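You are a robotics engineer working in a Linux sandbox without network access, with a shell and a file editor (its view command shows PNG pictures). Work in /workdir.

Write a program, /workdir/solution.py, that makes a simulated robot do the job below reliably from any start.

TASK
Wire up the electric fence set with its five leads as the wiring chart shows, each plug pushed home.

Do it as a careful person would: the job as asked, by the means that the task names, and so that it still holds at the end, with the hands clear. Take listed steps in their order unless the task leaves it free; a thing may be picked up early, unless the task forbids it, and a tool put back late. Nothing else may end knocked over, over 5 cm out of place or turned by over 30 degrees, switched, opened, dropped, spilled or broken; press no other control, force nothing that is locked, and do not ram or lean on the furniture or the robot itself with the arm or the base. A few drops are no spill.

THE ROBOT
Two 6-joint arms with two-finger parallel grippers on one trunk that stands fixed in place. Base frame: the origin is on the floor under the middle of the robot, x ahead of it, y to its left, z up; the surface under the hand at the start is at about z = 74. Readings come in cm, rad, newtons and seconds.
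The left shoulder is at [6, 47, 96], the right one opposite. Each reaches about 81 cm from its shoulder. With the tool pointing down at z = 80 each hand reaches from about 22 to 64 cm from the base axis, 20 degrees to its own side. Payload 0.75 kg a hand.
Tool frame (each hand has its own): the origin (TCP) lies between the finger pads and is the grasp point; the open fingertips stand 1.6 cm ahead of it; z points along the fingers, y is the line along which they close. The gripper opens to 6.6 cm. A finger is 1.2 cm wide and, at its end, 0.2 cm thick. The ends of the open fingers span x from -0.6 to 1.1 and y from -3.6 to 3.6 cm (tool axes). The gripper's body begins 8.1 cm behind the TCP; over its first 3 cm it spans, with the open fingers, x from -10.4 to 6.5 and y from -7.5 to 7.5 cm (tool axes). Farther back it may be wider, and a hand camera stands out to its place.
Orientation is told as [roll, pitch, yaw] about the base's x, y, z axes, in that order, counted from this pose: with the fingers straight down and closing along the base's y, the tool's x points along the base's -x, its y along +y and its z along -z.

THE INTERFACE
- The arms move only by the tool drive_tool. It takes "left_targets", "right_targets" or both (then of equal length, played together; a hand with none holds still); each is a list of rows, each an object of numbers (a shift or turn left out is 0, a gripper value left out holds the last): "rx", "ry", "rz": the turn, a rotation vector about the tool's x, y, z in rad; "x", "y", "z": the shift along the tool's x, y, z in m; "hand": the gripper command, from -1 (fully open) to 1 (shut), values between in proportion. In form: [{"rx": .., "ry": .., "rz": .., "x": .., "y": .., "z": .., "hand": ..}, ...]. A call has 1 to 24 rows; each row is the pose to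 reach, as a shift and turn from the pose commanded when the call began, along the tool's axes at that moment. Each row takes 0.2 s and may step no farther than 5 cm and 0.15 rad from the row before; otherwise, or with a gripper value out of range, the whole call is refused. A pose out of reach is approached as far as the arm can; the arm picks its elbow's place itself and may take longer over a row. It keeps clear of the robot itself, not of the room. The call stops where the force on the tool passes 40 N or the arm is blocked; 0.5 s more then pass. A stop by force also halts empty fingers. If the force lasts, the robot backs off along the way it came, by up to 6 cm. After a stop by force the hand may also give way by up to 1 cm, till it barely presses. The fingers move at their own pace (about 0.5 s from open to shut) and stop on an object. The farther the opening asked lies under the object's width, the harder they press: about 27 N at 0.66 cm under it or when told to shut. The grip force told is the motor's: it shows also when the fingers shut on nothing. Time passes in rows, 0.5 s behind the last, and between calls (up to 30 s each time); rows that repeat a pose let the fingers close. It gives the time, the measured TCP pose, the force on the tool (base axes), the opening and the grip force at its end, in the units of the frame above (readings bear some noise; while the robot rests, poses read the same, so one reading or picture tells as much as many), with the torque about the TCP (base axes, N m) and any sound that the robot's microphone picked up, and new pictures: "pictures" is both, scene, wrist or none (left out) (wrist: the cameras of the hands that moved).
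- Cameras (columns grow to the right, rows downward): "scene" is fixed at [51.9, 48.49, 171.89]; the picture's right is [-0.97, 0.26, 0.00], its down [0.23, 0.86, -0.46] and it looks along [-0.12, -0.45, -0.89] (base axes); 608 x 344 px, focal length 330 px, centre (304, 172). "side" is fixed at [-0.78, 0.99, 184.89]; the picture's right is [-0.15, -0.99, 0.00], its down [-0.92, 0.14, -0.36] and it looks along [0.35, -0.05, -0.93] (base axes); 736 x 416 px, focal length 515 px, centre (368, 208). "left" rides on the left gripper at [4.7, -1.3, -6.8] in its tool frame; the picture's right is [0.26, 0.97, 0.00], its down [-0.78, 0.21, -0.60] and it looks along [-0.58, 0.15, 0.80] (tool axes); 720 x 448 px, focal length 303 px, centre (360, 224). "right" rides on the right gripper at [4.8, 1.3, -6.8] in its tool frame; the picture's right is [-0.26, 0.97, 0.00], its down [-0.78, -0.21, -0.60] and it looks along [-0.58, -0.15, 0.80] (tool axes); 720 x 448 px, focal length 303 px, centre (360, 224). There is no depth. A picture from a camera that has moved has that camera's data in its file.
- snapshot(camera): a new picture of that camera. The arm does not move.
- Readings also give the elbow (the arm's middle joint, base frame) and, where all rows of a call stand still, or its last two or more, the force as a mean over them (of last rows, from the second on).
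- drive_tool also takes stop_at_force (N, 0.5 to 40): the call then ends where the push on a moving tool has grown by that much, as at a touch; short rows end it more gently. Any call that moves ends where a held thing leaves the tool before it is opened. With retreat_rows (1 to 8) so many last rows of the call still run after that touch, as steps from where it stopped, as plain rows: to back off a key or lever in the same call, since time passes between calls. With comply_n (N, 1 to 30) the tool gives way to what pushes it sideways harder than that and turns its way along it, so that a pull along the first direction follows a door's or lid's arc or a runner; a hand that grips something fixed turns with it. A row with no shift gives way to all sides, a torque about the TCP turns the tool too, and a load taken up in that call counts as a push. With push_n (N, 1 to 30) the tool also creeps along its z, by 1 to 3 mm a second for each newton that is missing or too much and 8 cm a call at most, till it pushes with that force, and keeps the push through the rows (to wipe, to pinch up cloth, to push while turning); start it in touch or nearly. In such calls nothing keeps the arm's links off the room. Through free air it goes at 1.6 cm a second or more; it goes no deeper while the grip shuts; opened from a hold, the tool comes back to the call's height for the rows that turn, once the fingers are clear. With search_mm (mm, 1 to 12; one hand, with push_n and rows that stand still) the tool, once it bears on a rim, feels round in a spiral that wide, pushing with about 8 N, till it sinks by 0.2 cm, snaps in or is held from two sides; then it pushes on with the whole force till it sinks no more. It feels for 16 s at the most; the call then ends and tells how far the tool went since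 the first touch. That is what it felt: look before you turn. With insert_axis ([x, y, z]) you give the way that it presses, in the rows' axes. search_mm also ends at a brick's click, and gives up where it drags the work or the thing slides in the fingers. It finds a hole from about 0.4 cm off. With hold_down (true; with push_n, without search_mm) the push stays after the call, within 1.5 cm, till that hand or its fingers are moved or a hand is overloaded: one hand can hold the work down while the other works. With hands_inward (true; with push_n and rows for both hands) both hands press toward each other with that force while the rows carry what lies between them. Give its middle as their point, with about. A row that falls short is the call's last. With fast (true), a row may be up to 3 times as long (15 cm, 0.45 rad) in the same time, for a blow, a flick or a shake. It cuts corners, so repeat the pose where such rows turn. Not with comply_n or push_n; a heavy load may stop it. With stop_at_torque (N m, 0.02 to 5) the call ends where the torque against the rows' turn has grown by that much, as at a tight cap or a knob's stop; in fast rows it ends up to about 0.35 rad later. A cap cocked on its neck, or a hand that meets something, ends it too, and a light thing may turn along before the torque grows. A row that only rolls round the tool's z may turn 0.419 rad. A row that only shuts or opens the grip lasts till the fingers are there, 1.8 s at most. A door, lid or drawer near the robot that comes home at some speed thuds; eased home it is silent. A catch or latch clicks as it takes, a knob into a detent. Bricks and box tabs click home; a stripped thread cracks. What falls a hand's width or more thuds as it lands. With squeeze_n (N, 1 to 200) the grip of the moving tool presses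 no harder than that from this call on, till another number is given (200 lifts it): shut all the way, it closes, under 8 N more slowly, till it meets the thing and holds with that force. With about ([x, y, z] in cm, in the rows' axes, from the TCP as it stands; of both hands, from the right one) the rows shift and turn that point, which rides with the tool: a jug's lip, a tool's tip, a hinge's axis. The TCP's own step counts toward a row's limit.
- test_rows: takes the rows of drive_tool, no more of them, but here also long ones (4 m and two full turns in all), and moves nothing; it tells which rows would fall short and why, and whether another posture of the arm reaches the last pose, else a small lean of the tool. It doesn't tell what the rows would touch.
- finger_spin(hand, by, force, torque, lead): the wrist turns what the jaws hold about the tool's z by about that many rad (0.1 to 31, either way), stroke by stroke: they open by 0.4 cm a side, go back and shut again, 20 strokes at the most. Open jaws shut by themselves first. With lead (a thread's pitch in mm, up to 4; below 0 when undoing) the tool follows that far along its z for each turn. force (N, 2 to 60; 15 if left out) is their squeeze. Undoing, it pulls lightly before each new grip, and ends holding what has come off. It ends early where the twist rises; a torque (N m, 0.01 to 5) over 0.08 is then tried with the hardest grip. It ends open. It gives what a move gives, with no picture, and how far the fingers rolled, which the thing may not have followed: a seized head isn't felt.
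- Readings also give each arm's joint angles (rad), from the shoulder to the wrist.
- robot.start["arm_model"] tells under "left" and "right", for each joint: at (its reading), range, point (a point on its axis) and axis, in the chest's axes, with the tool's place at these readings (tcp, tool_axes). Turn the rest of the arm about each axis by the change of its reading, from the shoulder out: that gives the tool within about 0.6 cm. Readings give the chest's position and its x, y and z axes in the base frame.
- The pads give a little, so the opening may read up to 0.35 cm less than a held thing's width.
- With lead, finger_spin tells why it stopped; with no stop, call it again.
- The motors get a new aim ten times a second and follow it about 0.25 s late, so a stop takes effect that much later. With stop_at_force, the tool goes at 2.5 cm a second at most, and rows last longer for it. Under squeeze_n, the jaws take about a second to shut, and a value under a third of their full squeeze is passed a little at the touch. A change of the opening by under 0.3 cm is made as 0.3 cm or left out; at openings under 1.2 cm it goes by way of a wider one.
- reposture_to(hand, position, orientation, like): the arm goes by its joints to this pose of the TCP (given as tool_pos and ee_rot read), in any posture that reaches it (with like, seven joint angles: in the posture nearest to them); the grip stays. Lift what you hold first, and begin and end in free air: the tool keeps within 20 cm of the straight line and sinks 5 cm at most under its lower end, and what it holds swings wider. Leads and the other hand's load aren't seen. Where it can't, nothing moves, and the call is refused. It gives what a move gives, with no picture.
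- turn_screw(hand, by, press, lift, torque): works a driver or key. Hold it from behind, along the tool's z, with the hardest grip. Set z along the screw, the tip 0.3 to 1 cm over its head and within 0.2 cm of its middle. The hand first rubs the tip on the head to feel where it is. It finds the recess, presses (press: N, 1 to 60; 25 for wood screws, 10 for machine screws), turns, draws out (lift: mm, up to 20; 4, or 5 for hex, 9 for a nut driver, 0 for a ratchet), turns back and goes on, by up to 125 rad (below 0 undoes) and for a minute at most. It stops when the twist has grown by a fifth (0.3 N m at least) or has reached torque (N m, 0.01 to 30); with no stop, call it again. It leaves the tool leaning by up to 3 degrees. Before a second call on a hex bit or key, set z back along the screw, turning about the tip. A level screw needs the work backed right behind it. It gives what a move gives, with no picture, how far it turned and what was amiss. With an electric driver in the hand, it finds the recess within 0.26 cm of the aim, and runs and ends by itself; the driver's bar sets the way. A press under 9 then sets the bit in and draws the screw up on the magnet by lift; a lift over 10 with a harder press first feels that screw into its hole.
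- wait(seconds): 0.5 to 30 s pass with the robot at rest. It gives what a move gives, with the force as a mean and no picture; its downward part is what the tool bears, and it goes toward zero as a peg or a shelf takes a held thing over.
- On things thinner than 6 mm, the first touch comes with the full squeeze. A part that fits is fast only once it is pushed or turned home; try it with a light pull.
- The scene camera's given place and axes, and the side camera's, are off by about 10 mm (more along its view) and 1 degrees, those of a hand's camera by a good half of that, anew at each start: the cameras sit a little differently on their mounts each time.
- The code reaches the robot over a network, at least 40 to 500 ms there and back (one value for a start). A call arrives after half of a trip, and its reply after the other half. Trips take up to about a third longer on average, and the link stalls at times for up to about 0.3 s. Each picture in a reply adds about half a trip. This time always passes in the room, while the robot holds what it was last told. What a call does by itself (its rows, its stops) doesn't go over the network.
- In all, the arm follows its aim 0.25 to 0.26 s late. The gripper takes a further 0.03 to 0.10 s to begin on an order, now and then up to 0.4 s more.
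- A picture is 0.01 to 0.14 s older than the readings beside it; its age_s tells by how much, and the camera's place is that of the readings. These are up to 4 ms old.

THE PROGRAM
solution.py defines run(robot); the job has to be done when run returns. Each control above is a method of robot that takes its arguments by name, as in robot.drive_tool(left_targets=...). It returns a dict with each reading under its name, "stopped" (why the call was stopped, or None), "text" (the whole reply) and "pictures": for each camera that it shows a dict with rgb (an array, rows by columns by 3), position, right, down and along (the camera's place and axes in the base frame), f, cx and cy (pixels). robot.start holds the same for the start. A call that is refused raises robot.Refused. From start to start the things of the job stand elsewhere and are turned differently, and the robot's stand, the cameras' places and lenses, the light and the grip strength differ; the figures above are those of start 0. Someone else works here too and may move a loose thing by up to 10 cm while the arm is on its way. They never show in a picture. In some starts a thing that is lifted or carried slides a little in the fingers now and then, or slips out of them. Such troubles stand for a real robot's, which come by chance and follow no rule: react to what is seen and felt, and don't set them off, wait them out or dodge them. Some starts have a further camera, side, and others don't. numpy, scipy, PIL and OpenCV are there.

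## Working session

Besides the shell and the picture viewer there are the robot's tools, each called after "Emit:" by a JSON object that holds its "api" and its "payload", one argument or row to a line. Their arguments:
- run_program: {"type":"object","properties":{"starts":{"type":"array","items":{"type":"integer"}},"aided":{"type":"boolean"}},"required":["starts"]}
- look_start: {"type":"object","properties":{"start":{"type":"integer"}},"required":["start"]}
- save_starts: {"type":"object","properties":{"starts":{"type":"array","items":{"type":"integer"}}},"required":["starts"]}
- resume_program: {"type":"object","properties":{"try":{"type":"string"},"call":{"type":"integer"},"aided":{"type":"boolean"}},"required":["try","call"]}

Start 0 reads:
t: 0.0
left_tool_pos: [29.0, 1.61, 103.58]
left_ee_rot: [0.014, 0.005, -0.002]
left_wrist_force: [-0.1, -0.5, 0.2]
left_ft_torque: [0.02, -0.02, 0.0]
left_gripper_width: 6.59
left_finger_force: 0.0
left_joint angles: [1.101, 0.597, 0.0, 0.77, 0.0, 1.789, 1.1]
left_elbow: [15.91, 27.6, 117.5]
right_tool_pos: [36.97, -25.7, 102.82]
right_ee_rot: [-0.007, 0.009, 0.002]
right_wrist_force: [0.6, -0.5, 0.1]
right_ft_torque: [0.04, 0.02, -0.02]
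right_gripper_width: 6.59
right_finger_force: 0.0
right_joint angles: [0.602, 0.066, 0.0, 1.597, 0.0, 1.491, 0.6]
right_elbow: [12.51, -42.5, 125.5]
chest position: [-0.02, 0.01, 96.0]
chest axes: [[1.0, -0.0004, 0.0], [0.0004, 1.0, 0.0], [0.0, 0.0, 1.0]]
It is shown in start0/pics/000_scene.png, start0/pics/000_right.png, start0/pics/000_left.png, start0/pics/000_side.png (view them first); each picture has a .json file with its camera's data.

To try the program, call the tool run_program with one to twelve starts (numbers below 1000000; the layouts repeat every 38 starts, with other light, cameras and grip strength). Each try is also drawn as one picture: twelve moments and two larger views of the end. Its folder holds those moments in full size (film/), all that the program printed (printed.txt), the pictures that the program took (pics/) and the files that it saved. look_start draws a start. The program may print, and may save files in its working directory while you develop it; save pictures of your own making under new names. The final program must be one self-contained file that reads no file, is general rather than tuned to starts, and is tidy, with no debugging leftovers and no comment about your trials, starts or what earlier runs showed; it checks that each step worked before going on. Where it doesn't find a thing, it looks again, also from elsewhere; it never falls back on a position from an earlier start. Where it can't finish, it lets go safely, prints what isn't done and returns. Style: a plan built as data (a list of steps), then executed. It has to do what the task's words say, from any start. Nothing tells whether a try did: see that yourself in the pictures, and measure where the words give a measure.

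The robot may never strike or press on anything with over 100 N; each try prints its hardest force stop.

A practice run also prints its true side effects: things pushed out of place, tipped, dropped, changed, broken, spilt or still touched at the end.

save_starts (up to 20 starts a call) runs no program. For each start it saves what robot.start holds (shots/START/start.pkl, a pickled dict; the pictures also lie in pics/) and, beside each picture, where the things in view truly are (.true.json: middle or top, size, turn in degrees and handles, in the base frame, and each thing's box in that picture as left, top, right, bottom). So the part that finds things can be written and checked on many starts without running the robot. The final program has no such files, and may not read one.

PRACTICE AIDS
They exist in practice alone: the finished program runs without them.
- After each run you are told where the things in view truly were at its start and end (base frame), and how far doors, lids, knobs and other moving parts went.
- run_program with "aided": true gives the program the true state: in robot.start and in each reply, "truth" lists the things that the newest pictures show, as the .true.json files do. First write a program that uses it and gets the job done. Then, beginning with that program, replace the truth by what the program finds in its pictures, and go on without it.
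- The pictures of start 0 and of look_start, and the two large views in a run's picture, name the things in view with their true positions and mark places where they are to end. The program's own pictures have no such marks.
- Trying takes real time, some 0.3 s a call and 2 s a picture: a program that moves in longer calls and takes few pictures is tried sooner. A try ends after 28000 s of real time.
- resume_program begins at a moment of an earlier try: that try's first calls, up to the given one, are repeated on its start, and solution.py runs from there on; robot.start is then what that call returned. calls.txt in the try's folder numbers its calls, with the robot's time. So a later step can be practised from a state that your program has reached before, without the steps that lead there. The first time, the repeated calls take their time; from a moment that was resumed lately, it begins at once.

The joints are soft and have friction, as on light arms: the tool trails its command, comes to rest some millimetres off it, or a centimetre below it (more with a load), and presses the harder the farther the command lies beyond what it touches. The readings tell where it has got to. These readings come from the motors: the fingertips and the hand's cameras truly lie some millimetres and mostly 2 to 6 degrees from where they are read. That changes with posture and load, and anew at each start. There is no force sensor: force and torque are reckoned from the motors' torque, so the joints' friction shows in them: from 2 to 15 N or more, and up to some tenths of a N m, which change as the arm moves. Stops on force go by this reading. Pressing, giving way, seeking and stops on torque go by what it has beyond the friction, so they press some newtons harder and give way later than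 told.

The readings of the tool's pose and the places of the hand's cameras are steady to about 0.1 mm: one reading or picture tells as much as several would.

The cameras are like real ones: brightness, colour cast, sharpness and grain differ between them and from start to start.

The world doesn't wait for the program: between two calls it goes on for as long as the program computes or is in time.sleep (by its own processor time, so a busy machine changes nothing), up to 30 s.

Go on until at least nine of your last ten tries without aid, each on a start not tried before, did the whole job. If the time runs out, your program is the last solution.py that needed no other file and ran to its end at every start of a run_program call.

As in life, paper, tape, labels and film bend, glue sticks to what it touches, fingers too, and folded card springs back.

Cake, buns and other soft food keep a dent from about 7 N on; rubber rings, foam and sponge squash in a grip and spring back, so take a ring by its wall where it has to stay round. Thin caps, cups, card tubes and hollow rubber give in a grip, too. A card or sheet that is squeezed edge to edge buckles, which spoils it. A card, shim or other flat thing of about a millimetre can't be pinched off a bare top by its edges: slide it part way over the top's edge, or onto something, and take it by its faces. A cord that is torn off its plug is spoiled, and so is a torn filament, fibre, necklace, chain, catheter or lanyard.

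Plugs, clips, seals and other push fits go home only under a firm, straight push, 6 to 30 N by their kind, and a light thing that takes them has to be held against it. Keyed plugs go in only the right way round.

```bash
cd /workdir; ls -laR . | head -50; cat start0/pics/*.json; nproc; free -g; python3 -c "import numpy, scipy, cv2, PIL; print(numpy.__version__, scipy.__version__, cv2.__version__, PIL.__version__)"; python3 --version; pip list 2>/dev/null
```

```text
.:
total 16
drwxr-xr-x  4 agent agent 4096 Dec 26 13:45 .
drwxr-xr-x 22 root  root  4096 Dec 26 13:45 ..
drwxr-xr-x  2 agent agent 4096 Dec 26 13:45 pics
drwxr-xr-x  3 agent agent 4096 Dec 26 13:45 start0

./pics:
total 8
drwxr-xr-x 2 agent agent 4096 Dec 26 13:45 .
drwxr-xr-x 4 agent agent 4096 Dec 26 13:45 ..

./start0:
total 12
drwxr-xr-x 3 agent agent 4096 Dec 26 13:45 .
drwxr-xr-x 4 agent agent 4096 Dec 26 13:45 ..
drwxr-xr-x 2 agent agent 4096 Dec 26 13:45 pics

./start0/pics:
total 1872
drwxr-xr-x 2 agent agent   4096 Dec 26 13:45 .
drwxr-xr-x 3 agent agent   4096 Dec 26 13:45 ..
-rw-r--r-- 1 agent agent    192 Jan  1  1970 000_left.json
-rw-r--r-- 1 agent agent 496592 Jan  1  1970 000_left.png
-rw-r--r-- 1 agent agent    198 Jan  1  1970 000_right.json
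-rw-r--r-- 1 agent agent 495975 Jan  1  1970 000_right.png
-rw-r--r-- 1 agent agent    194 Jan  1  1970 000_scene.json
-rw-r--r-- 1 agent agent 363946 Jan  1  1970 000_scene.png
-rw-r--r-- 1 agent agent    196 Jan  1  1970 000_side.json
-rw-r--r-- 1 agent agent 525275 Jan  1  1970 000_side.png
{"position": [24.31, 0.2, 110.35], "right": [-0.2546, 0.9669, 0.0135], "down": [0.779, 0.1968, 0.5955], "along": [0.5731, 0.1621, -0.8033], "f": 302.6, "cx": 360.0, "cy": 224.0, "age_s": 0.03}{"position": [32.09, -24.37, 109.62], "right": [0.2542, 0.9672, -0.0086], "down": [0.7803, -0.1998, 0.5927], "along": [0.5714, -0.1573, -0.8054], "f": 302.6, "cx": 360.0, "cy": 224.0, "age_s": 0.05}{"position": [51.9, 48.49, 171.89], "right": [-0.9661, 0.2582, 0.0], "down": [0.229, 0.8571, -0.4615], "along": [-0.1191, -0.4458, -0.8872], "f": 330.1, "cx": 304.0, "cy": 172.0, "age_s": 0.053}{"position": [-0.78, 0.99, 184.89], "right": [-0.1454, -0.9894, 0.0], "down": [-0.9246, 0.1359, -0.3559], "along": [0.3521, -0.0518, -0.9345], "f": 515.4, "cx": 368.0, "cy": 208.0, "age_s": 0.041}2
               total        used        free      shared  buff/cache   available
Mem:               3           0           3           0           0           3
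Swap:              0           0           0
2.3.5 1.16.1 4.12.0 12.3.0
Python 3.13.15
```

View /workdir/start0/pics/000_scene.png

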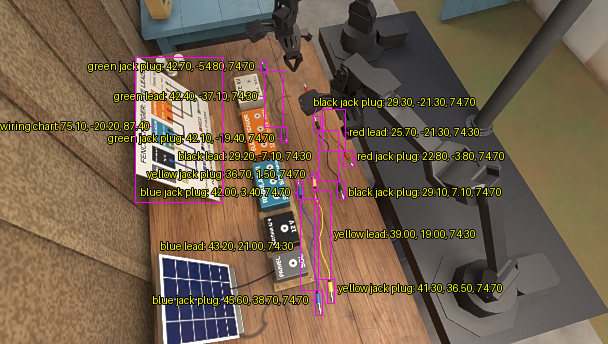

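View /workdir/start0/pics/000_right.png

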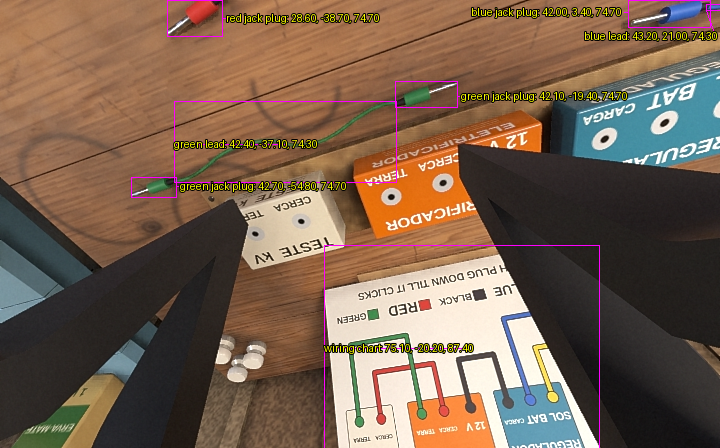

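View /workdir/start0/pics/000_left.png

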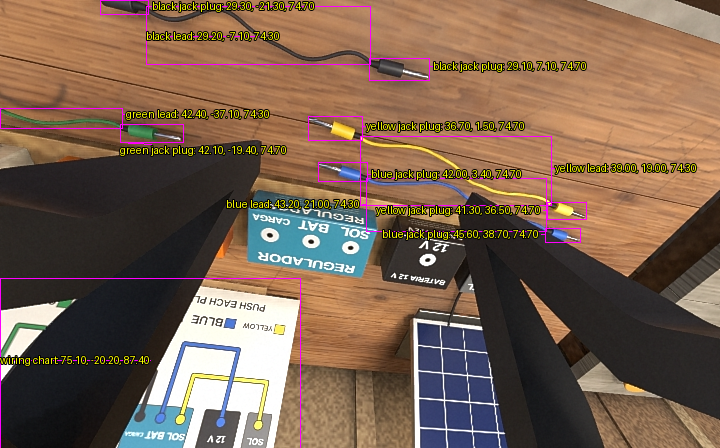

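View /workdir/start0/pics/000_side.png

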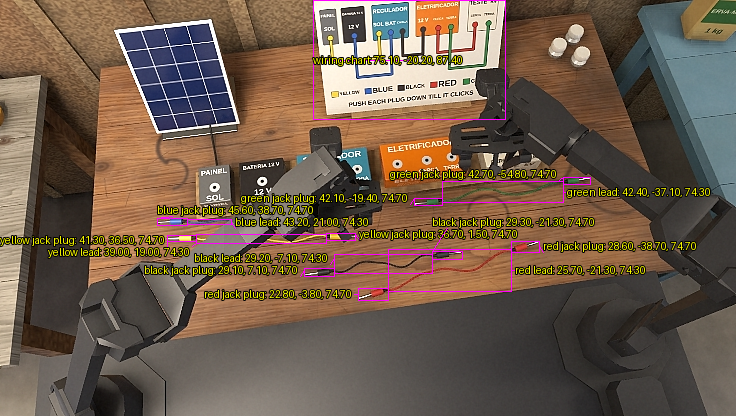

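Emit:
{"api": "save_starts", "payload": {
  "starts": [0,1,2,3,4,5,6,7,8,9,10,11,12,13,14,15,16,17,18,19]
}}

```text
shots/0: start.pkl, pics/000_scene.true.json, pics/000_right.true.json, pics/000_left.true.json, pics/000_side.true.json
shots/1: start.pkl, pics/000_scene.true.json, pics/000_right.true.json, pics/000_left.true.json, pics/000_side.true.json
shots/2: start.pkl, pics/000_scene.true.json, pics/000_right.true.json, pics/000_left.true.json, pics/000_side.true.json
shots/3: start.pkl, pics/000_scene.true.json, pics/000_right.true.json, pics/000_left.true.json, pics/000_side.true.json
shots/4: start.pkl, pics/000_scene.true.json, pics/000_right.true.json, pics/000_left.true.json, pics/000_side.true.json
shots/5: start.pkl, pics/000_scene.true.json, pics/000_right.true.json, pics/000_left.true.json, pics/000_side.true.json
shots/6: start.pkl, pics/000_scene.true.json, pics/000_right.true.json, pics/000_left.true.json, pics/000_side.true.json
shots/7: start.pkl, pics/000_scene.true.json, pics/000_right.true.json, pics/000_left.true.json, pics/000_side.true.json
shots/8: start.pkl, pics/000_scene.true.json, pics/000_right.true.json, pics/000_left.true.json, pics/000_side.true.json
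shots/9: start.pkl, pics/000_scene.true.json, pics/000_right.true.json, pics/000_left.true.json, pics/000_side.true.json
shots/10: start.pkl, pics/000_scene.true.json, pics/000_right.true.json, pics/000_left.true.json, pics/000_side.true.json
shots/11: start.pkl, pics/000_scene.true.json, pics/000_right.true.json, pics/000_left.true.json, pics/000_side.true.json
shots/12: start.pkl, pics/000_scene.true.json, pics/000_right.true.json, pics/000_left.true.json, pics/000_side.true.json
shots/13: start.pkl, pics/000_scene.true.json, pics/000_right.true.json, pics/000_left.true.json, pics/000_side.true.json
shots/14: start.pkl, pics/000_scene.true.json, pics/000_right.true.json, pics/000_left.true.json, pics/000_side.true.json
shots/15: start.pkl, pics/000_scene.true.json, pics/000_right.true.json, pics/000_left.true.json, pics/000_side.true.json
shots/16: start.pkl, pics/000_scene.true.json, pics/000_right.true.json, pics/000_left.true.json, pics/000_side.true.json
shots/17: start.pkl, pics/000_scene.true.json, pics/000_right.true.json, pics/000_left.true.json, pics/000_side.true.json
shots/18: start.pkl, pics/000_scene.true.json, pics/000_right.true.json, pics/000_left.true.json, pics/000_side.true.json
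shots/19: start.pkl, pics/000_scene.true.json, pics/000_right.true.json, pics/000_left.true.json, pics/000_side.true.json
```

Emit:
{"api": "look_start", "payload": {
  "start": 1
}}

```text
t: 0.0
left_tool_pos: [33.92, 10.23, 104.19]
left_ee_rot: [0.011, 0.009, -0.002]
left_wrist_force: [0.8, -0.2, 0.4]
left_ft_torque: [-0.02, -0.02, 0.01]
left_gripper_width: 6.6
left_finger_force: 0.2
left_joint angles: [0.922, 0.375, 0.0, 1.115, 0.0, 1.665, 0.92]
left_elbow: [16.01, 33.78, 121.7]
right_tool_pos: [34.22, -24.09, 105.0]
right_ee_rot: [-0.007, 0.009, -0.002]
right_wrist_force: [0.5, 0.5, -0.4]
right_ft_torque: [0.02, -0.04, 0.03]
right_gripper_width: 6.6
right_finger_force: 0.1
right_joint angles: [0.682, 0.021, 0.0, 1.58, 0.0, 1.552, 0.682]
right_elbow: [11.1, -42.91, 125.9]
chest position: [-0.0, -0.0, 96.01]
chest axes: [[1.0, -0.0004, 0.0], [0.0004, 1.0, 0.0], [0.0, 0.0, 1.0]]
pictures: runs/002_start1/pics/000_scene.png, runs/002_start1/pics/000_right.png, runs/002_start1/pics/000_left.png, runs/002_start1/pics/000_side.png
```

Emit:
{"api": "save_starts", "payload": {
  "starts": [20,21,22,23,24,25,26,27,28,29,30,31,32,33,34,35,36,37]
}}

```text
shots/20: start.pkl, pics/000_scene.true.json, pics/000_right.true.json, pics/000_left.true.json, pics/000_side.true.json
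shots/21: start.pkl, pics/000_scene.true.json, pics/000_right.true.json, pics/000_left.true.json, pics/000_side.true.json
shots/22: start.pkl, pics/000_scene.true.json, pics/000_right.true.json, pics/000_left.true.json, pics/000_side.true.json
shots/23: start.pkl, pics/000_scene.true.json, pics/000_right.true.json, pics/000_left.true.json, pics/000_side.true.json
shots/24: start.pkl, pics/000_scene.true.json, pics/000_right.true.json, pics/000_left.true.json, pics/000_side.true.json
shots/25: start.pkl, pics/000_scene.true.json, pics/000_right.true.json, pics/000_left.true.json, pics/000_side.true.json
shots/26: start.pkl, pics/000_scene.true.json, pics/000_right.true.json, pics/000_left.true.json, pics/000_side.true.json
shots/27: start.pkl, pics/000_scene.true.json, pics/000_right.true.json, pics/000_left.true.json, pics/000_side.true.json
shots/28: start.pkl, pics/000_scene.true.json, pics/000_right.true.json, pics/000_left.true.json, pics/000_side.true.json
shots/29: start.pkl, pics/000_scene.true.json, pics/000_right.true.json, pics/000_left.true.json, pics/000_side.true.json
shots/30: start.pkl, pics/000_scene.true.json, pics/000_right.true.json, pics/000_left.true.json, pics/000_side.true.json
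shots/31: start.pkl, pics/000_scene.true.json, pics/000_right.true.json, pics/000_left.true.json, pics/000_side.true.json
shots/32: start.pkl, pics/000_scene.true.json, pics/000_right.true.json, pics/000_left.true.json, pics/000_side.true.json
shots/33: start.pkl, pics/000_scene.true.json, pics/000_right.true.json, pics/000_left.true.json, pics/000_side.true.json
shots/34: start.pkl, pics/000_scene.true.json, pics/000_right.true.json, pics/000_left.true.json, pics/000_side.true.json
shots/35: start.pkl, pics/000_scene.true.json, pics/000_right.true.json, pics/000_left.true.json, pics/000_side.true.json
shots/36: start.pkl, pics/000_scene.true.json, pics/000_right.true.json, pics/000_left.true.json, pics/000_side.true.json
shots/37: start.pkl, pics/000_scene.true.json, pics/000_right.true.json, pics/000_left.true.json, pics/000_side.true.json
```

```bash
cd /workdir; ls -R shots/0; cat shots/0/pics/000_side.true.json; python3 -c "
import pickle
s=pickle.load(open('shots/0/start.pkl','rb'))
for k,v in s.items():
    if k=='pictures':
        for c,p in v.items(): print(c,{a:(b.shape if hasattr(b,'shape') and len(b.shape)>1 else b) for a,b in p.items()})
    else: print(k,repr(v))
"
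```

```text
shots/0:
pics
start.pkl

shots/0/pics:
000_left.json
000_left.png
000_left.true.json
000_right.json
000_right.png
000_right.true.json
000_scene.json
000_scene.png
000_scene.true.json
000_side.json
000_side.png
000_side.true.json
{"time_s": 0.0, "things": [{"name": "yellow lead", "centre": [39.0, 19.0, 74.3], "corners": [[37.1, 4.5, 74.7], [40.9, 33.5, 74.7], [40.9, 33.5, 74.7], [37.1, 4.5, 74.7]], "top_z": 74.7, "box": [196, 234, 326, 243]}, {"name": "yellow jack plug", "centre": [41.3, 36.5, 74.7], "size": [1.4, 1.4, 6.6], "yaw": 172.0, "tilt": 90, "foot_top_z": [74.0, 75.4], "box": [167, 235, 196, 241]}, {"name": "yellow jack plug", "centre": [36.7, 1.5, 74.7], "size": [1.4, 1.4, 6.6], "yaw": 172.0, "tilt": 90, "foot_top_z": [74.0, 75.4], "box": [326, 233, 355, 240]}, {"name": "blue lead", "centre": [43.2, 21.0, 74.3], "corners": [[42.4, 6.5, 74.7], [45.2, 35.6, 74.7], [45.2, 35.6, 74.7], [42.4, 6.5, 74.7]], "top_z": 74.7, "box": [187, 219, 231, 224]}, {"name": "blue jack plug", "centre": [45.6, 38.7, 74.7], "size": [1.4, 1.4, 6.6], "yaw": 174.0, "tilt": 90, "foot_top_z": [73.9, 75.5], "box": [157, 218, 187, 225]}, {"name": "blue jack plug", "centre": [42.0, 3.4, 74.7], "size": [1.4, 1.4, 6.6], "yaw": 174.0, "tilt": 90, "foot_top_z": [74.0, 75.4]}, {"name": "black lead", "centre": [29.2, -7.1, 74.3], "corners": [[29.3, -18.2, 74.7], [29.1, 4.0, 74.7], [29.1, 4.0, 74.7], [29.3, -18.2, 74.7]], "top_z": 74.7, "box": [334, 254, 432, 273]}, {"name": "black jack plug", "centre": [29.1, 7.1, 74.7], "size": [1.4, 1.4, 6.6], "yaw": -180.0, "tilt": 90, "foot_top_z": [74.0, 75.4], "box": [304, 268, 334, 276]}, {"name": "black jack plug", "centre": [29.3, -21.3, 74.7], "size": [1.4, 1.4, 6.6], "yaw": -180.0, "tilt": 90, "foot_top_z": [74.0, 75.4], "box": [432, 251, 462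, 259]}, {"name": "red lead", "centre": [25.7, -21.3, 74.3], "corners": [[28.1, -35.6, 74.7], [28.1, -35.6, 74.7], [23.3, -6.8, 74.7], [23.3, -6.8, 74.7]], "top_z": 74.7, "box": [388, 249, 511, 291]}, {"name": "red jack plug", "centre": [22.8, -3.8, 74.7], "size": [1.4, 1.4, 6.6], "yaw": -171.0, "tilt": 90, "foot_top_z": [74.0, 75.4], "box": [358, 288, 388, 300]}, {"name": "red jack plug", "centre": [28.6, -38.7, 74.7], "size": [1.4, 1.4, 6.6], "yaw": -171.0, "tilt": 90, "foot_top_z": [74.0, 75.4], "box": [511, 241, 539, 252]}, {"name": "green lead", "centre": [42.4, -37.1, 74.3], "corners": [[42.6, -51.7, 74.7], [42.6, -51.7, 74.7], [42.1, -22.5, 74.7], [42.1, -22.5, 74.7]], "top_z": 74.7, "box": [442, 181, 563, 202]}, {"name": "green jack plug", "centre": [42.1, -19.4, 74.7], "size": [1.4, 1.4, 6.6], "yaw": -179.0, "tilt": 90, "foot_top_z": [74.0, 75.4], "box": [414, 198, 442, 205]}, {"name": "green jack plug", "centre": [42.7, -54.8, 74.7], "size": [1.4, 1.4, 6.6], "yaw": -179.0, "tilt": 90, "foot_top_z": [74.0, 75.4], "box": [563, 177, 590, 184]}, {"name": "wiring chart", "centre": [75.1, -20.2, 87.4], "size": [42.0, 17.5, 26.9], "yaw": -91.0, "tilt": 0, "foot_top_z": [74.0, 100.9], "box": [313, 0, 505, 119]}]}stopped None
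text 't: 0.0\nleft_tool_pos: [29.0, 1.61, 103.58]\nleft_ee_rot: [0.014, 0.005, -0.002]\nleft_wrist_force: [-0.1, -0.5, 0.2]\nleft_ft_torque: [0.02, -0.02, 0.0]\nleft_gripper_width: 6.59\nleft_finger_force: 0.0\nleft_joint angles: [1.101, 0.597, 0.0, 0.77, 0.0, 1.789, 1.1]\nleft_elbow: [15.91, 27.6, 117.5]\nright_tool_pos: [36.97, -25.7, 102.82]\nright_ee_rot: [-0.007, 0.009, 0.002]\nright_wrist_force: [0.6, -0.5, 0.1]\nright_ft_torque: [0.04, 0.02, -0.02]\nright_gripper_width: 6.59\nright_finger_force: 0.0\nright_joint angles: [0.602, 0.066, 0.0, 1.597, 0.0, 1.491, 0.6]\nright_elbow: [12.51, -42.5, 125.5]\nchest position: [-0.02, 0.01, 96.0]\nchest axes: [[1.0, -0.0004, 0.0], [0.0004, 1.0, 0.0], [0.0, 0.0, 1.0]]'
t 0.0
left_tool_pos [29.0, 1.61, 103.58]
left_ee_rot [0.014, 0.005, -0.002]
left_wrist_force [-0.1, -0.5, 0.2]
left_ft_torque [0.02, -0.02, 0.0]
left_gripper_width 6.59
left_finger_force 0.0
left_joint angles [1.101, 0.597, 0.0, 0.77, 0.0, 1.789, 1.1]
left_elbow [15.91, 27.6, 117.5]
right_tool_pos [36.97, -25.7, 102.82]
right_ee_rot [-0.007, 0.009, 0.002]
right_wrist_force [0.6, -0.5, 0.1]
right_ft_torque [0.04, 0.02, -0.02]
right_gripper_width 6.59
right_finger_force 0.0
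right_joint angles [0.602, 0.066, 0.0, 1.597, 0.0, 1.491, 0.6]
right_elbow [12.51, -42.5, 125.5]
chest position [-0.02, 0.01, 96.0]
chest axes [[1.0, -0.0004, 0.0], [0.0004, 1.0, 0.0], [0.0, 0.0, 1.0]]
scene {'position': array([ 51.9 ,  48.49, 171.89]), 'right': array([-0.9661,  0.2582,  0.    ]), 'down': array([ 0.229 ,  0.8571, -0.4615]), 'along': array([-0.1191, -0.4458, -0.8872]), 'f': 330.1, 'cx': 304.0, 'cy': 172.0, 'age_s': 0.053, 'rgb': (344, 608, 3)}
right {'position': array([ 32.09, -24.37, 109.62]), 'right': array([ 0.2542,  0.9672, -0.0086]), 'down': array([ 0.7803, -0.1998,  0.5927]), 'along': array([ 0.5714, -0.1573, -0.8054]), 'f': 302.6, 'cx': 360.0, 'cy': 224.0, 'age_s': 0.05, 'rgb': (448, 720, 3)}
left {'position': array([ 24.31,   0.2 , 110.35]), 'right': array([-0.2546,  0.9669,  0.0135]), 'down': array([0.779 , 0.1968, 0.5955]), 'along': array([ 0.5731,  0.1621, -0.8033]), 'f': 302.6, 'cx': 360.0, 'cy': 224.0, 'age_s': 0.03, 'rgb': (448, 720, 3)}
side {'position': array([ -0.78,   0.99, 184.89]), 'right': array([-0.1454, -0.9894,  0.    ]), 'down': array([-0.9246,  0.1359, -0.3559]), 'along': array([ 0.3521, -0.0518, -0.9345]), 'f': 515.4, 'cx': 368.0, 'cy': 208.0, 'age_s': 0.041, 'rgb': (416, 736, 3)}
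arm_model {'left': {'at': [1.102, 0.59673, 0.0, 0.76969, -0.00035, 1.78966, 1.09991], 'range': [[-3.05433, 3.05433], [-1.81514, 1.22173], [0.0, 0.0], [0.03491, 3.10669], [-3.05433, 3.05433], [-1.8326, 2.19911], [-3.05433, 3.05433]], 'point': [[6.0, 47.0, -4.8], [6.0, 47.0, 0.0], [6.0, 47.0, 0.0], [15.84, 27.57, 21.47], [24.69, 10.09, 25.53], [29.11, 1.36, 27.56], [29.05, 1.5, 17.08]], 'axis': [[0.0, 0.0, -1.0], [0.8921, 0.4517, 0.0], [0.0, 0.0, 0.0], [0.8921, 0.4517, 0.0], [-0.4423, 0.8736, -0.2029], [0.8921, 0.4518, 0.0003], [0.0063, -0.0131, 0.9999]], 'slides': [False, False, False, False, False, False, False], 'tcp': [28.99, 1.62, 7.58], 'tool_axes': [[-1.0, 0.0013, 0.0055], [0.0014, 0.9999, 0.0131], [-0.0055, 0.0131, -0.9999]]}, 'right': {'at': [0.60301, 0.06615, 0.0, 1.59628, -0.00052, 1.48999, 0.60057], 'range': [[-3.05433, 3.05433], [-1.81514, 1.22173], [0.0, 0.0], [0.03491, 3.10669], [-3.05433, 3.05433], [-1.8326, 2.19911], [-3.05433, 3.05433]], 'point': [[6.0, -47.0, -4.81], [6.0, -47.0, 0.0], [6.0, -47.0, 0.0], [12.53, -42.5, 29.54], [28.93, -31.21, 27.71], [37.13, -25.56, 26.79], [37.04, -25.63, 16.32]], 'axis': [[0.0, 0.0, 1.0], [-0.5671, 0.8236, 0.0], [0.0, 0.0, 0.0], [-0.5671, 0.8236, 0.0], [0.8202, 0.5647, -0.0916], [-0.5672, 0.8236, -0.0005], [-0.0087, -0.0067, -0.9999]], 'slides': [False, False, False, False, False, False, False], 'tcp': [36.97, -25.7, 6.82], 'tool_axes': [[-1.0, -0.0016, 0.008], [-0.0017, 1.0, -0.0066], [-0.0079, -0.0067, -0.9999]]}}
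```

```bash
cd /workdir; mkdir -p dev; cat > dev/mont.py <<'E'
import pickle,sys,numpy as np,cv2
from PIL import Image
def load(i): return pickle.load(open(f'/workdir/shots/{i}/start.pkl','rb'))
if __name__=='__main__':
    for i in range(38):
        s=load(i)
        print(i,{c:(p['rgb'].shape[:2],np.round(p['position']).tolist(),round(p['f'])) for c,p in s['pictures'].items() if c in('scene','side')}, s['pictures']['left']['rgb'].shape, s['pictures']['left']['f'],s['chest position'])
    for cam in ['scene','side']:
        ims=[]
        for i in range(38):
            s=load(i)
            if cam in s['pictures']:
                im=cv2.resize(s['pictures'][cam]['rgb'],(640,360))
                im=im.copy();cv2.putText(im,str(i),(5,25),0,1,(255,255,0),2)
                ims.append(im)
        for k in range(0,len(ims),9):
            g=ims[k:k+9]
            while len(g)<9: g.append(np.zeros_like(ims[0]))
            Image.fromarray(np.vstack([np.hstack(g[r*3:r*3+3]) for r in range(3)])).save(f'dev/m_{cam}_{k//9}.png')
E
python3 dev/mont.py; ls dev
```

```text
0 {'scene': ((344, 608), [52.0, 48.0, 172.0], 330), 'side': ((416, 736), [-1.0, 1.0, 185.0], 515)} (448, 720, 3) 302.6 [-0.02, 0.01, 96.0]
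1 {'scene': ((344, 608), [73.0, 41.0, 169.0], 360), 'side': ((416, 736), [15.0, 5.0, 186.0], 500)} (448, 720, 3) 302.6 [-0.0, -0.0, 96.01]
2 {'scene': ((344, 608), [10.0, -82.0, 144.0], 370), 'side': ((416, 736), [67.0, -19.0, 180.0], 466)} (448, 720, 3) 302.6 [-0.02, -0.01, 96.02]
3 {'scene': ((344, 608), [70.0, 62.0, 145.0], 366), 'side': ((416, 736), [13.0, -8.0, 186.0], 499)} (448, 720, 3) 302.6 [0.01, -0.01, 96.0]
4 {'scene': ((344, 608), [33.0, 72.0, 144.0], 335), 'side': ((416, 736), [20.0, 1.0, 188.0], 456)} (448, 720, 3) 302.6 [0.01, 0.01, 95.99]
5 {'scene': ((344, 608), [26.0, -91.0, 141.0], 416), 'side': ((416, 736), [-11.0, -22.0, 214.0], 572)} (448, 720, 3) 302.6 [0.01, 0.0, 96.02]
6 {'scene': ((344, 608), [5.0, 46.0, 176.0], 397), 'side': ((416, 736), [52.0, -0.0, 230.0], 572)} (448, 720, 3) 302.6 [0.0, -0.0, 96.0]
7 {'scene': ((344, 608), [35.0, -3.0, 186.0], 390), 'side': ((416, 736), [-6.0, -84.0, 127.0], 523)} (448, 720, 3) 302.6 [-0.01, 0.01, 95.99]
8 {'scene': ((344, 608), [17.0, -82.0, 190.0], 473), 'side': ((416, 736), [63.0, 15.0, 180.0], 487)} (448, 720, 3) 302.6 [-0.01, 0.01, 96.0]
9 {'scene': ((344, 608), [72.0, -54.0, 171.0], 365), 'side': ((416, 736), [-3.0, 86.0, 173.0], 572)} (448, 720, 3) 302.6 [-0.01, 0.01, 95.99]
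10 {'scene': ((344, 608), [62.0, 65.0, 147.0], 345), 'side': ((416, 736), [14.0, -11.0, 190.0], 534)} (448, 720, 3) 302.6 [-0.02, 0.0, 95.99]
11 {'scene': ((344, 608), [30.0, -25.0, 185.0], 362), 'side': ((416, 736), [34.0, -102.0, 123.0], 464)} (448, 720, 3) 302.6 [-0.01, -0.01, 96.01]
12 {'scene': ((344, 608), [71.0, 48.0, 159.0], 360), 'side': ((416, 736), [3.0, -33.0, 219.0], 572)} (448, 720, 3) 302.6 [0.01, -0.0, 96.0]
13 {'scene': ((344, 608), [32.0, 65.0, 139.0], 340), 'side': ((416, 736), [6.0, -25.0, 217.0], 572)} (448, 720, 3) 302.6 [0.02, -0.01, 96.01]
14 {'scene': ((344, 608), [65.0, 58.0, 150.0], 369), 'side': ((416, 736), [13.0, 9.0, 182.0], 415)} (448, 720, 3) 302.6 [0.01, 0.0, 96.02]
15 {'scene': ((344, 608), [25.0, 72.0, 143.0], 332), 'side': ((416, 736), [2.0, 6.0, 215.0], 572)} (448, 720, 3) 302.6 [-0.02, -0.02, 95.98]
16 {'scene': ((344, 608), [76.0, 38.0, 151.0], 349), 'side': ((416, 736), [-15.0, -11.0, 211.0], 572)} (448, 720, 3) 302.6 [0.01, -0.02, 96.0]
17 {'scene': ((344, 608), [26.0, 52.0, 167.0], 337), 'side': ((416, 736), [74.0, 75.0, 122.0], 457)} (448, 720, 3) 302.6 [-0.01, -0.03, 95.99]
18 {'scene': ((344, 608), [67.0, 66.0, 150.0], 360), 'side': ((416, 736), [3.0, -10.0, 184.0], 538)} (448, 720, 3) 302.6 [-0.01, 0.0, 96.0]
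19 {'scene': ((344, 608), [-26.0, 31.0, 146.0], 473), 'side': ((416, 736), [15.0, -2.0, 183.0], 464)} (448, 720, 3) 302.6 [-0.01, -0.01, 96.01]
20 {'scene': ((344, 608), [50.0, 40.0, 170.0], 339), 'side': ((416, 736), [8.0, -94.0, 131.0], 447)} (448, 720, 3) 302.6 [0.0, 0.0, 95.99]
21 {'scene': ((344, 608), [74.0, 54.0, 156.0], 361), 'side': ((416, 736), [-5.0, 36.0, 210.0], 572)} (448, 720, 3) 302.6 [0.01, 0.02, 96.01]
22 {'scene': ((344, 608), [21.0, 69.0, 146.0], 331), 'side': ((416, 736), [44.0, -12.0, 224.0], 572)} (448, 720, 3) 302.6 [-0.0, -0.02, 96.01]
23 {'scene': ((344, 608), [-54.0, 82.0, 203.0], 473), 'side': ((416, 736), [18.0, -8.0, 187.0], 457)} (448, 720, 3) 302.6 [-0.01, -0.01, 96.01]
24 {'scene': ((344, 608), [79.0, 22.0, 171.0], 405), 'side': ((416, 736), [-4.0, -2.0, 182.0], 535)} (448, 720, 3) 302.6 [0.0, -0.01, 95.99]
25 {'scene': ((344, 608), [78.0, 40.0, 166.0], 375), 'side': ((416, 736), [-12.0, -23.0, 217.0], 572)} (448, 720, 3) 302.6 [-0.02, -0.01, 96.0]
26 {'scene': ((344, 608), [84.0, -42.0, 169.0], 395), 'side': ((416, 736), [15.0, 7.0, 184.0], 482)} (448, 720, 3) 302.6 [-0.02, -0.01, 95.99]
27 {'scene': ((344, 608), [68.0, 64.0, 138.0], 364), 'side': ((416, 736), [17.0, 1.0, 184.0], 462)} (448, 720, 3) 302.6 [-0.01, 0.02, 96.0]
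28 {'scene': ((344, 608), [75.0, 55.0, 158.0], 352), 'side': ((416, 736), [27.0, -88.0, 131.0], 450)} (448, 720, 3) 302.6 [-0.01, -0.01, 96.0]
29 {'scene': ((344, 608), [26.0, -91.0, 144.0], 385), 'side': ((416, 736), [51.0, -10.0, 190.0], 526)} (448, 720, 3) 302.6 [-0.01, -0.01, 95.99]
30 {'scene': ((344, 608), [28.0, -77.0, 154.0], 385), 'side': ((416, 736), [67.0, 72.0, 131.0], 436)} (448, 720, 3) 302.6 [-0.0, 0.0, 96.01]
31 {'scene': ((344, 608), [63.0, 72.0, 145.0], 342), 'side': ((416, 736), [-14.0, 11.0, 211.0], 572)} (448, 720, 3) 302.6 [0.0, 0.0, 95.99]
32 {'scene': ((344, 608), [82.0, -71.0, 153.0], 378), 'side': ((416, 736), [6.0, 11.0, 182.0], 505)} (448, 720, 3) 302.6 [-0.02, -0.0, 96.0]
33 {'scene': ((344, 608), [20.0, 68.0, 143.0], 350), 'side': ((416, 736), [73.0, -82.0, 129.0], 510)} (448, 720, 3) 302.6 [0.01, -0.01, 96.0]
34 {'scene': ((344, 608), [65.0, 41.0, 167.0], 335), 'side': ((416, 736), [19.0, -4.0, 184.0], 466)} (448, 720, 3) 302.6 [-0.0, 0.0, 96.02]
35 {'scene': ((344, 608), [57.0, -60.0, 153.0], 375), 'side': ((416, 736), [6.0, 22.0, 179.0], 471)} (448, 720, 3) 302.6 [-0.01, 0.0, 96.01]
36 {'scene': ((344, 608), [78.0, 48.0, 152.0], 379), 'side': ((416, 736), [18.0, -12.0, 185.0], 476)} (448, 720, 3) 302.6 [0.01, 0.01, 96.0]
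37 {'scene': ((344, 608), [78.0, 30.0, 167.0], 376), 'side': ((416, 736), [11.0, 16.0, 182.0], 489)} (448, 720, 3) 302.6 [-0.0, 0.01, 96.0]
m_scene_0.png
m_scene_1.png
m_scene_2.png
m_scene_3.png
m_scene_4.png
m_side_0.png
m_side_1.png
m_side_2.png
m_side_3.png
m_side_4.png
mont.py
```

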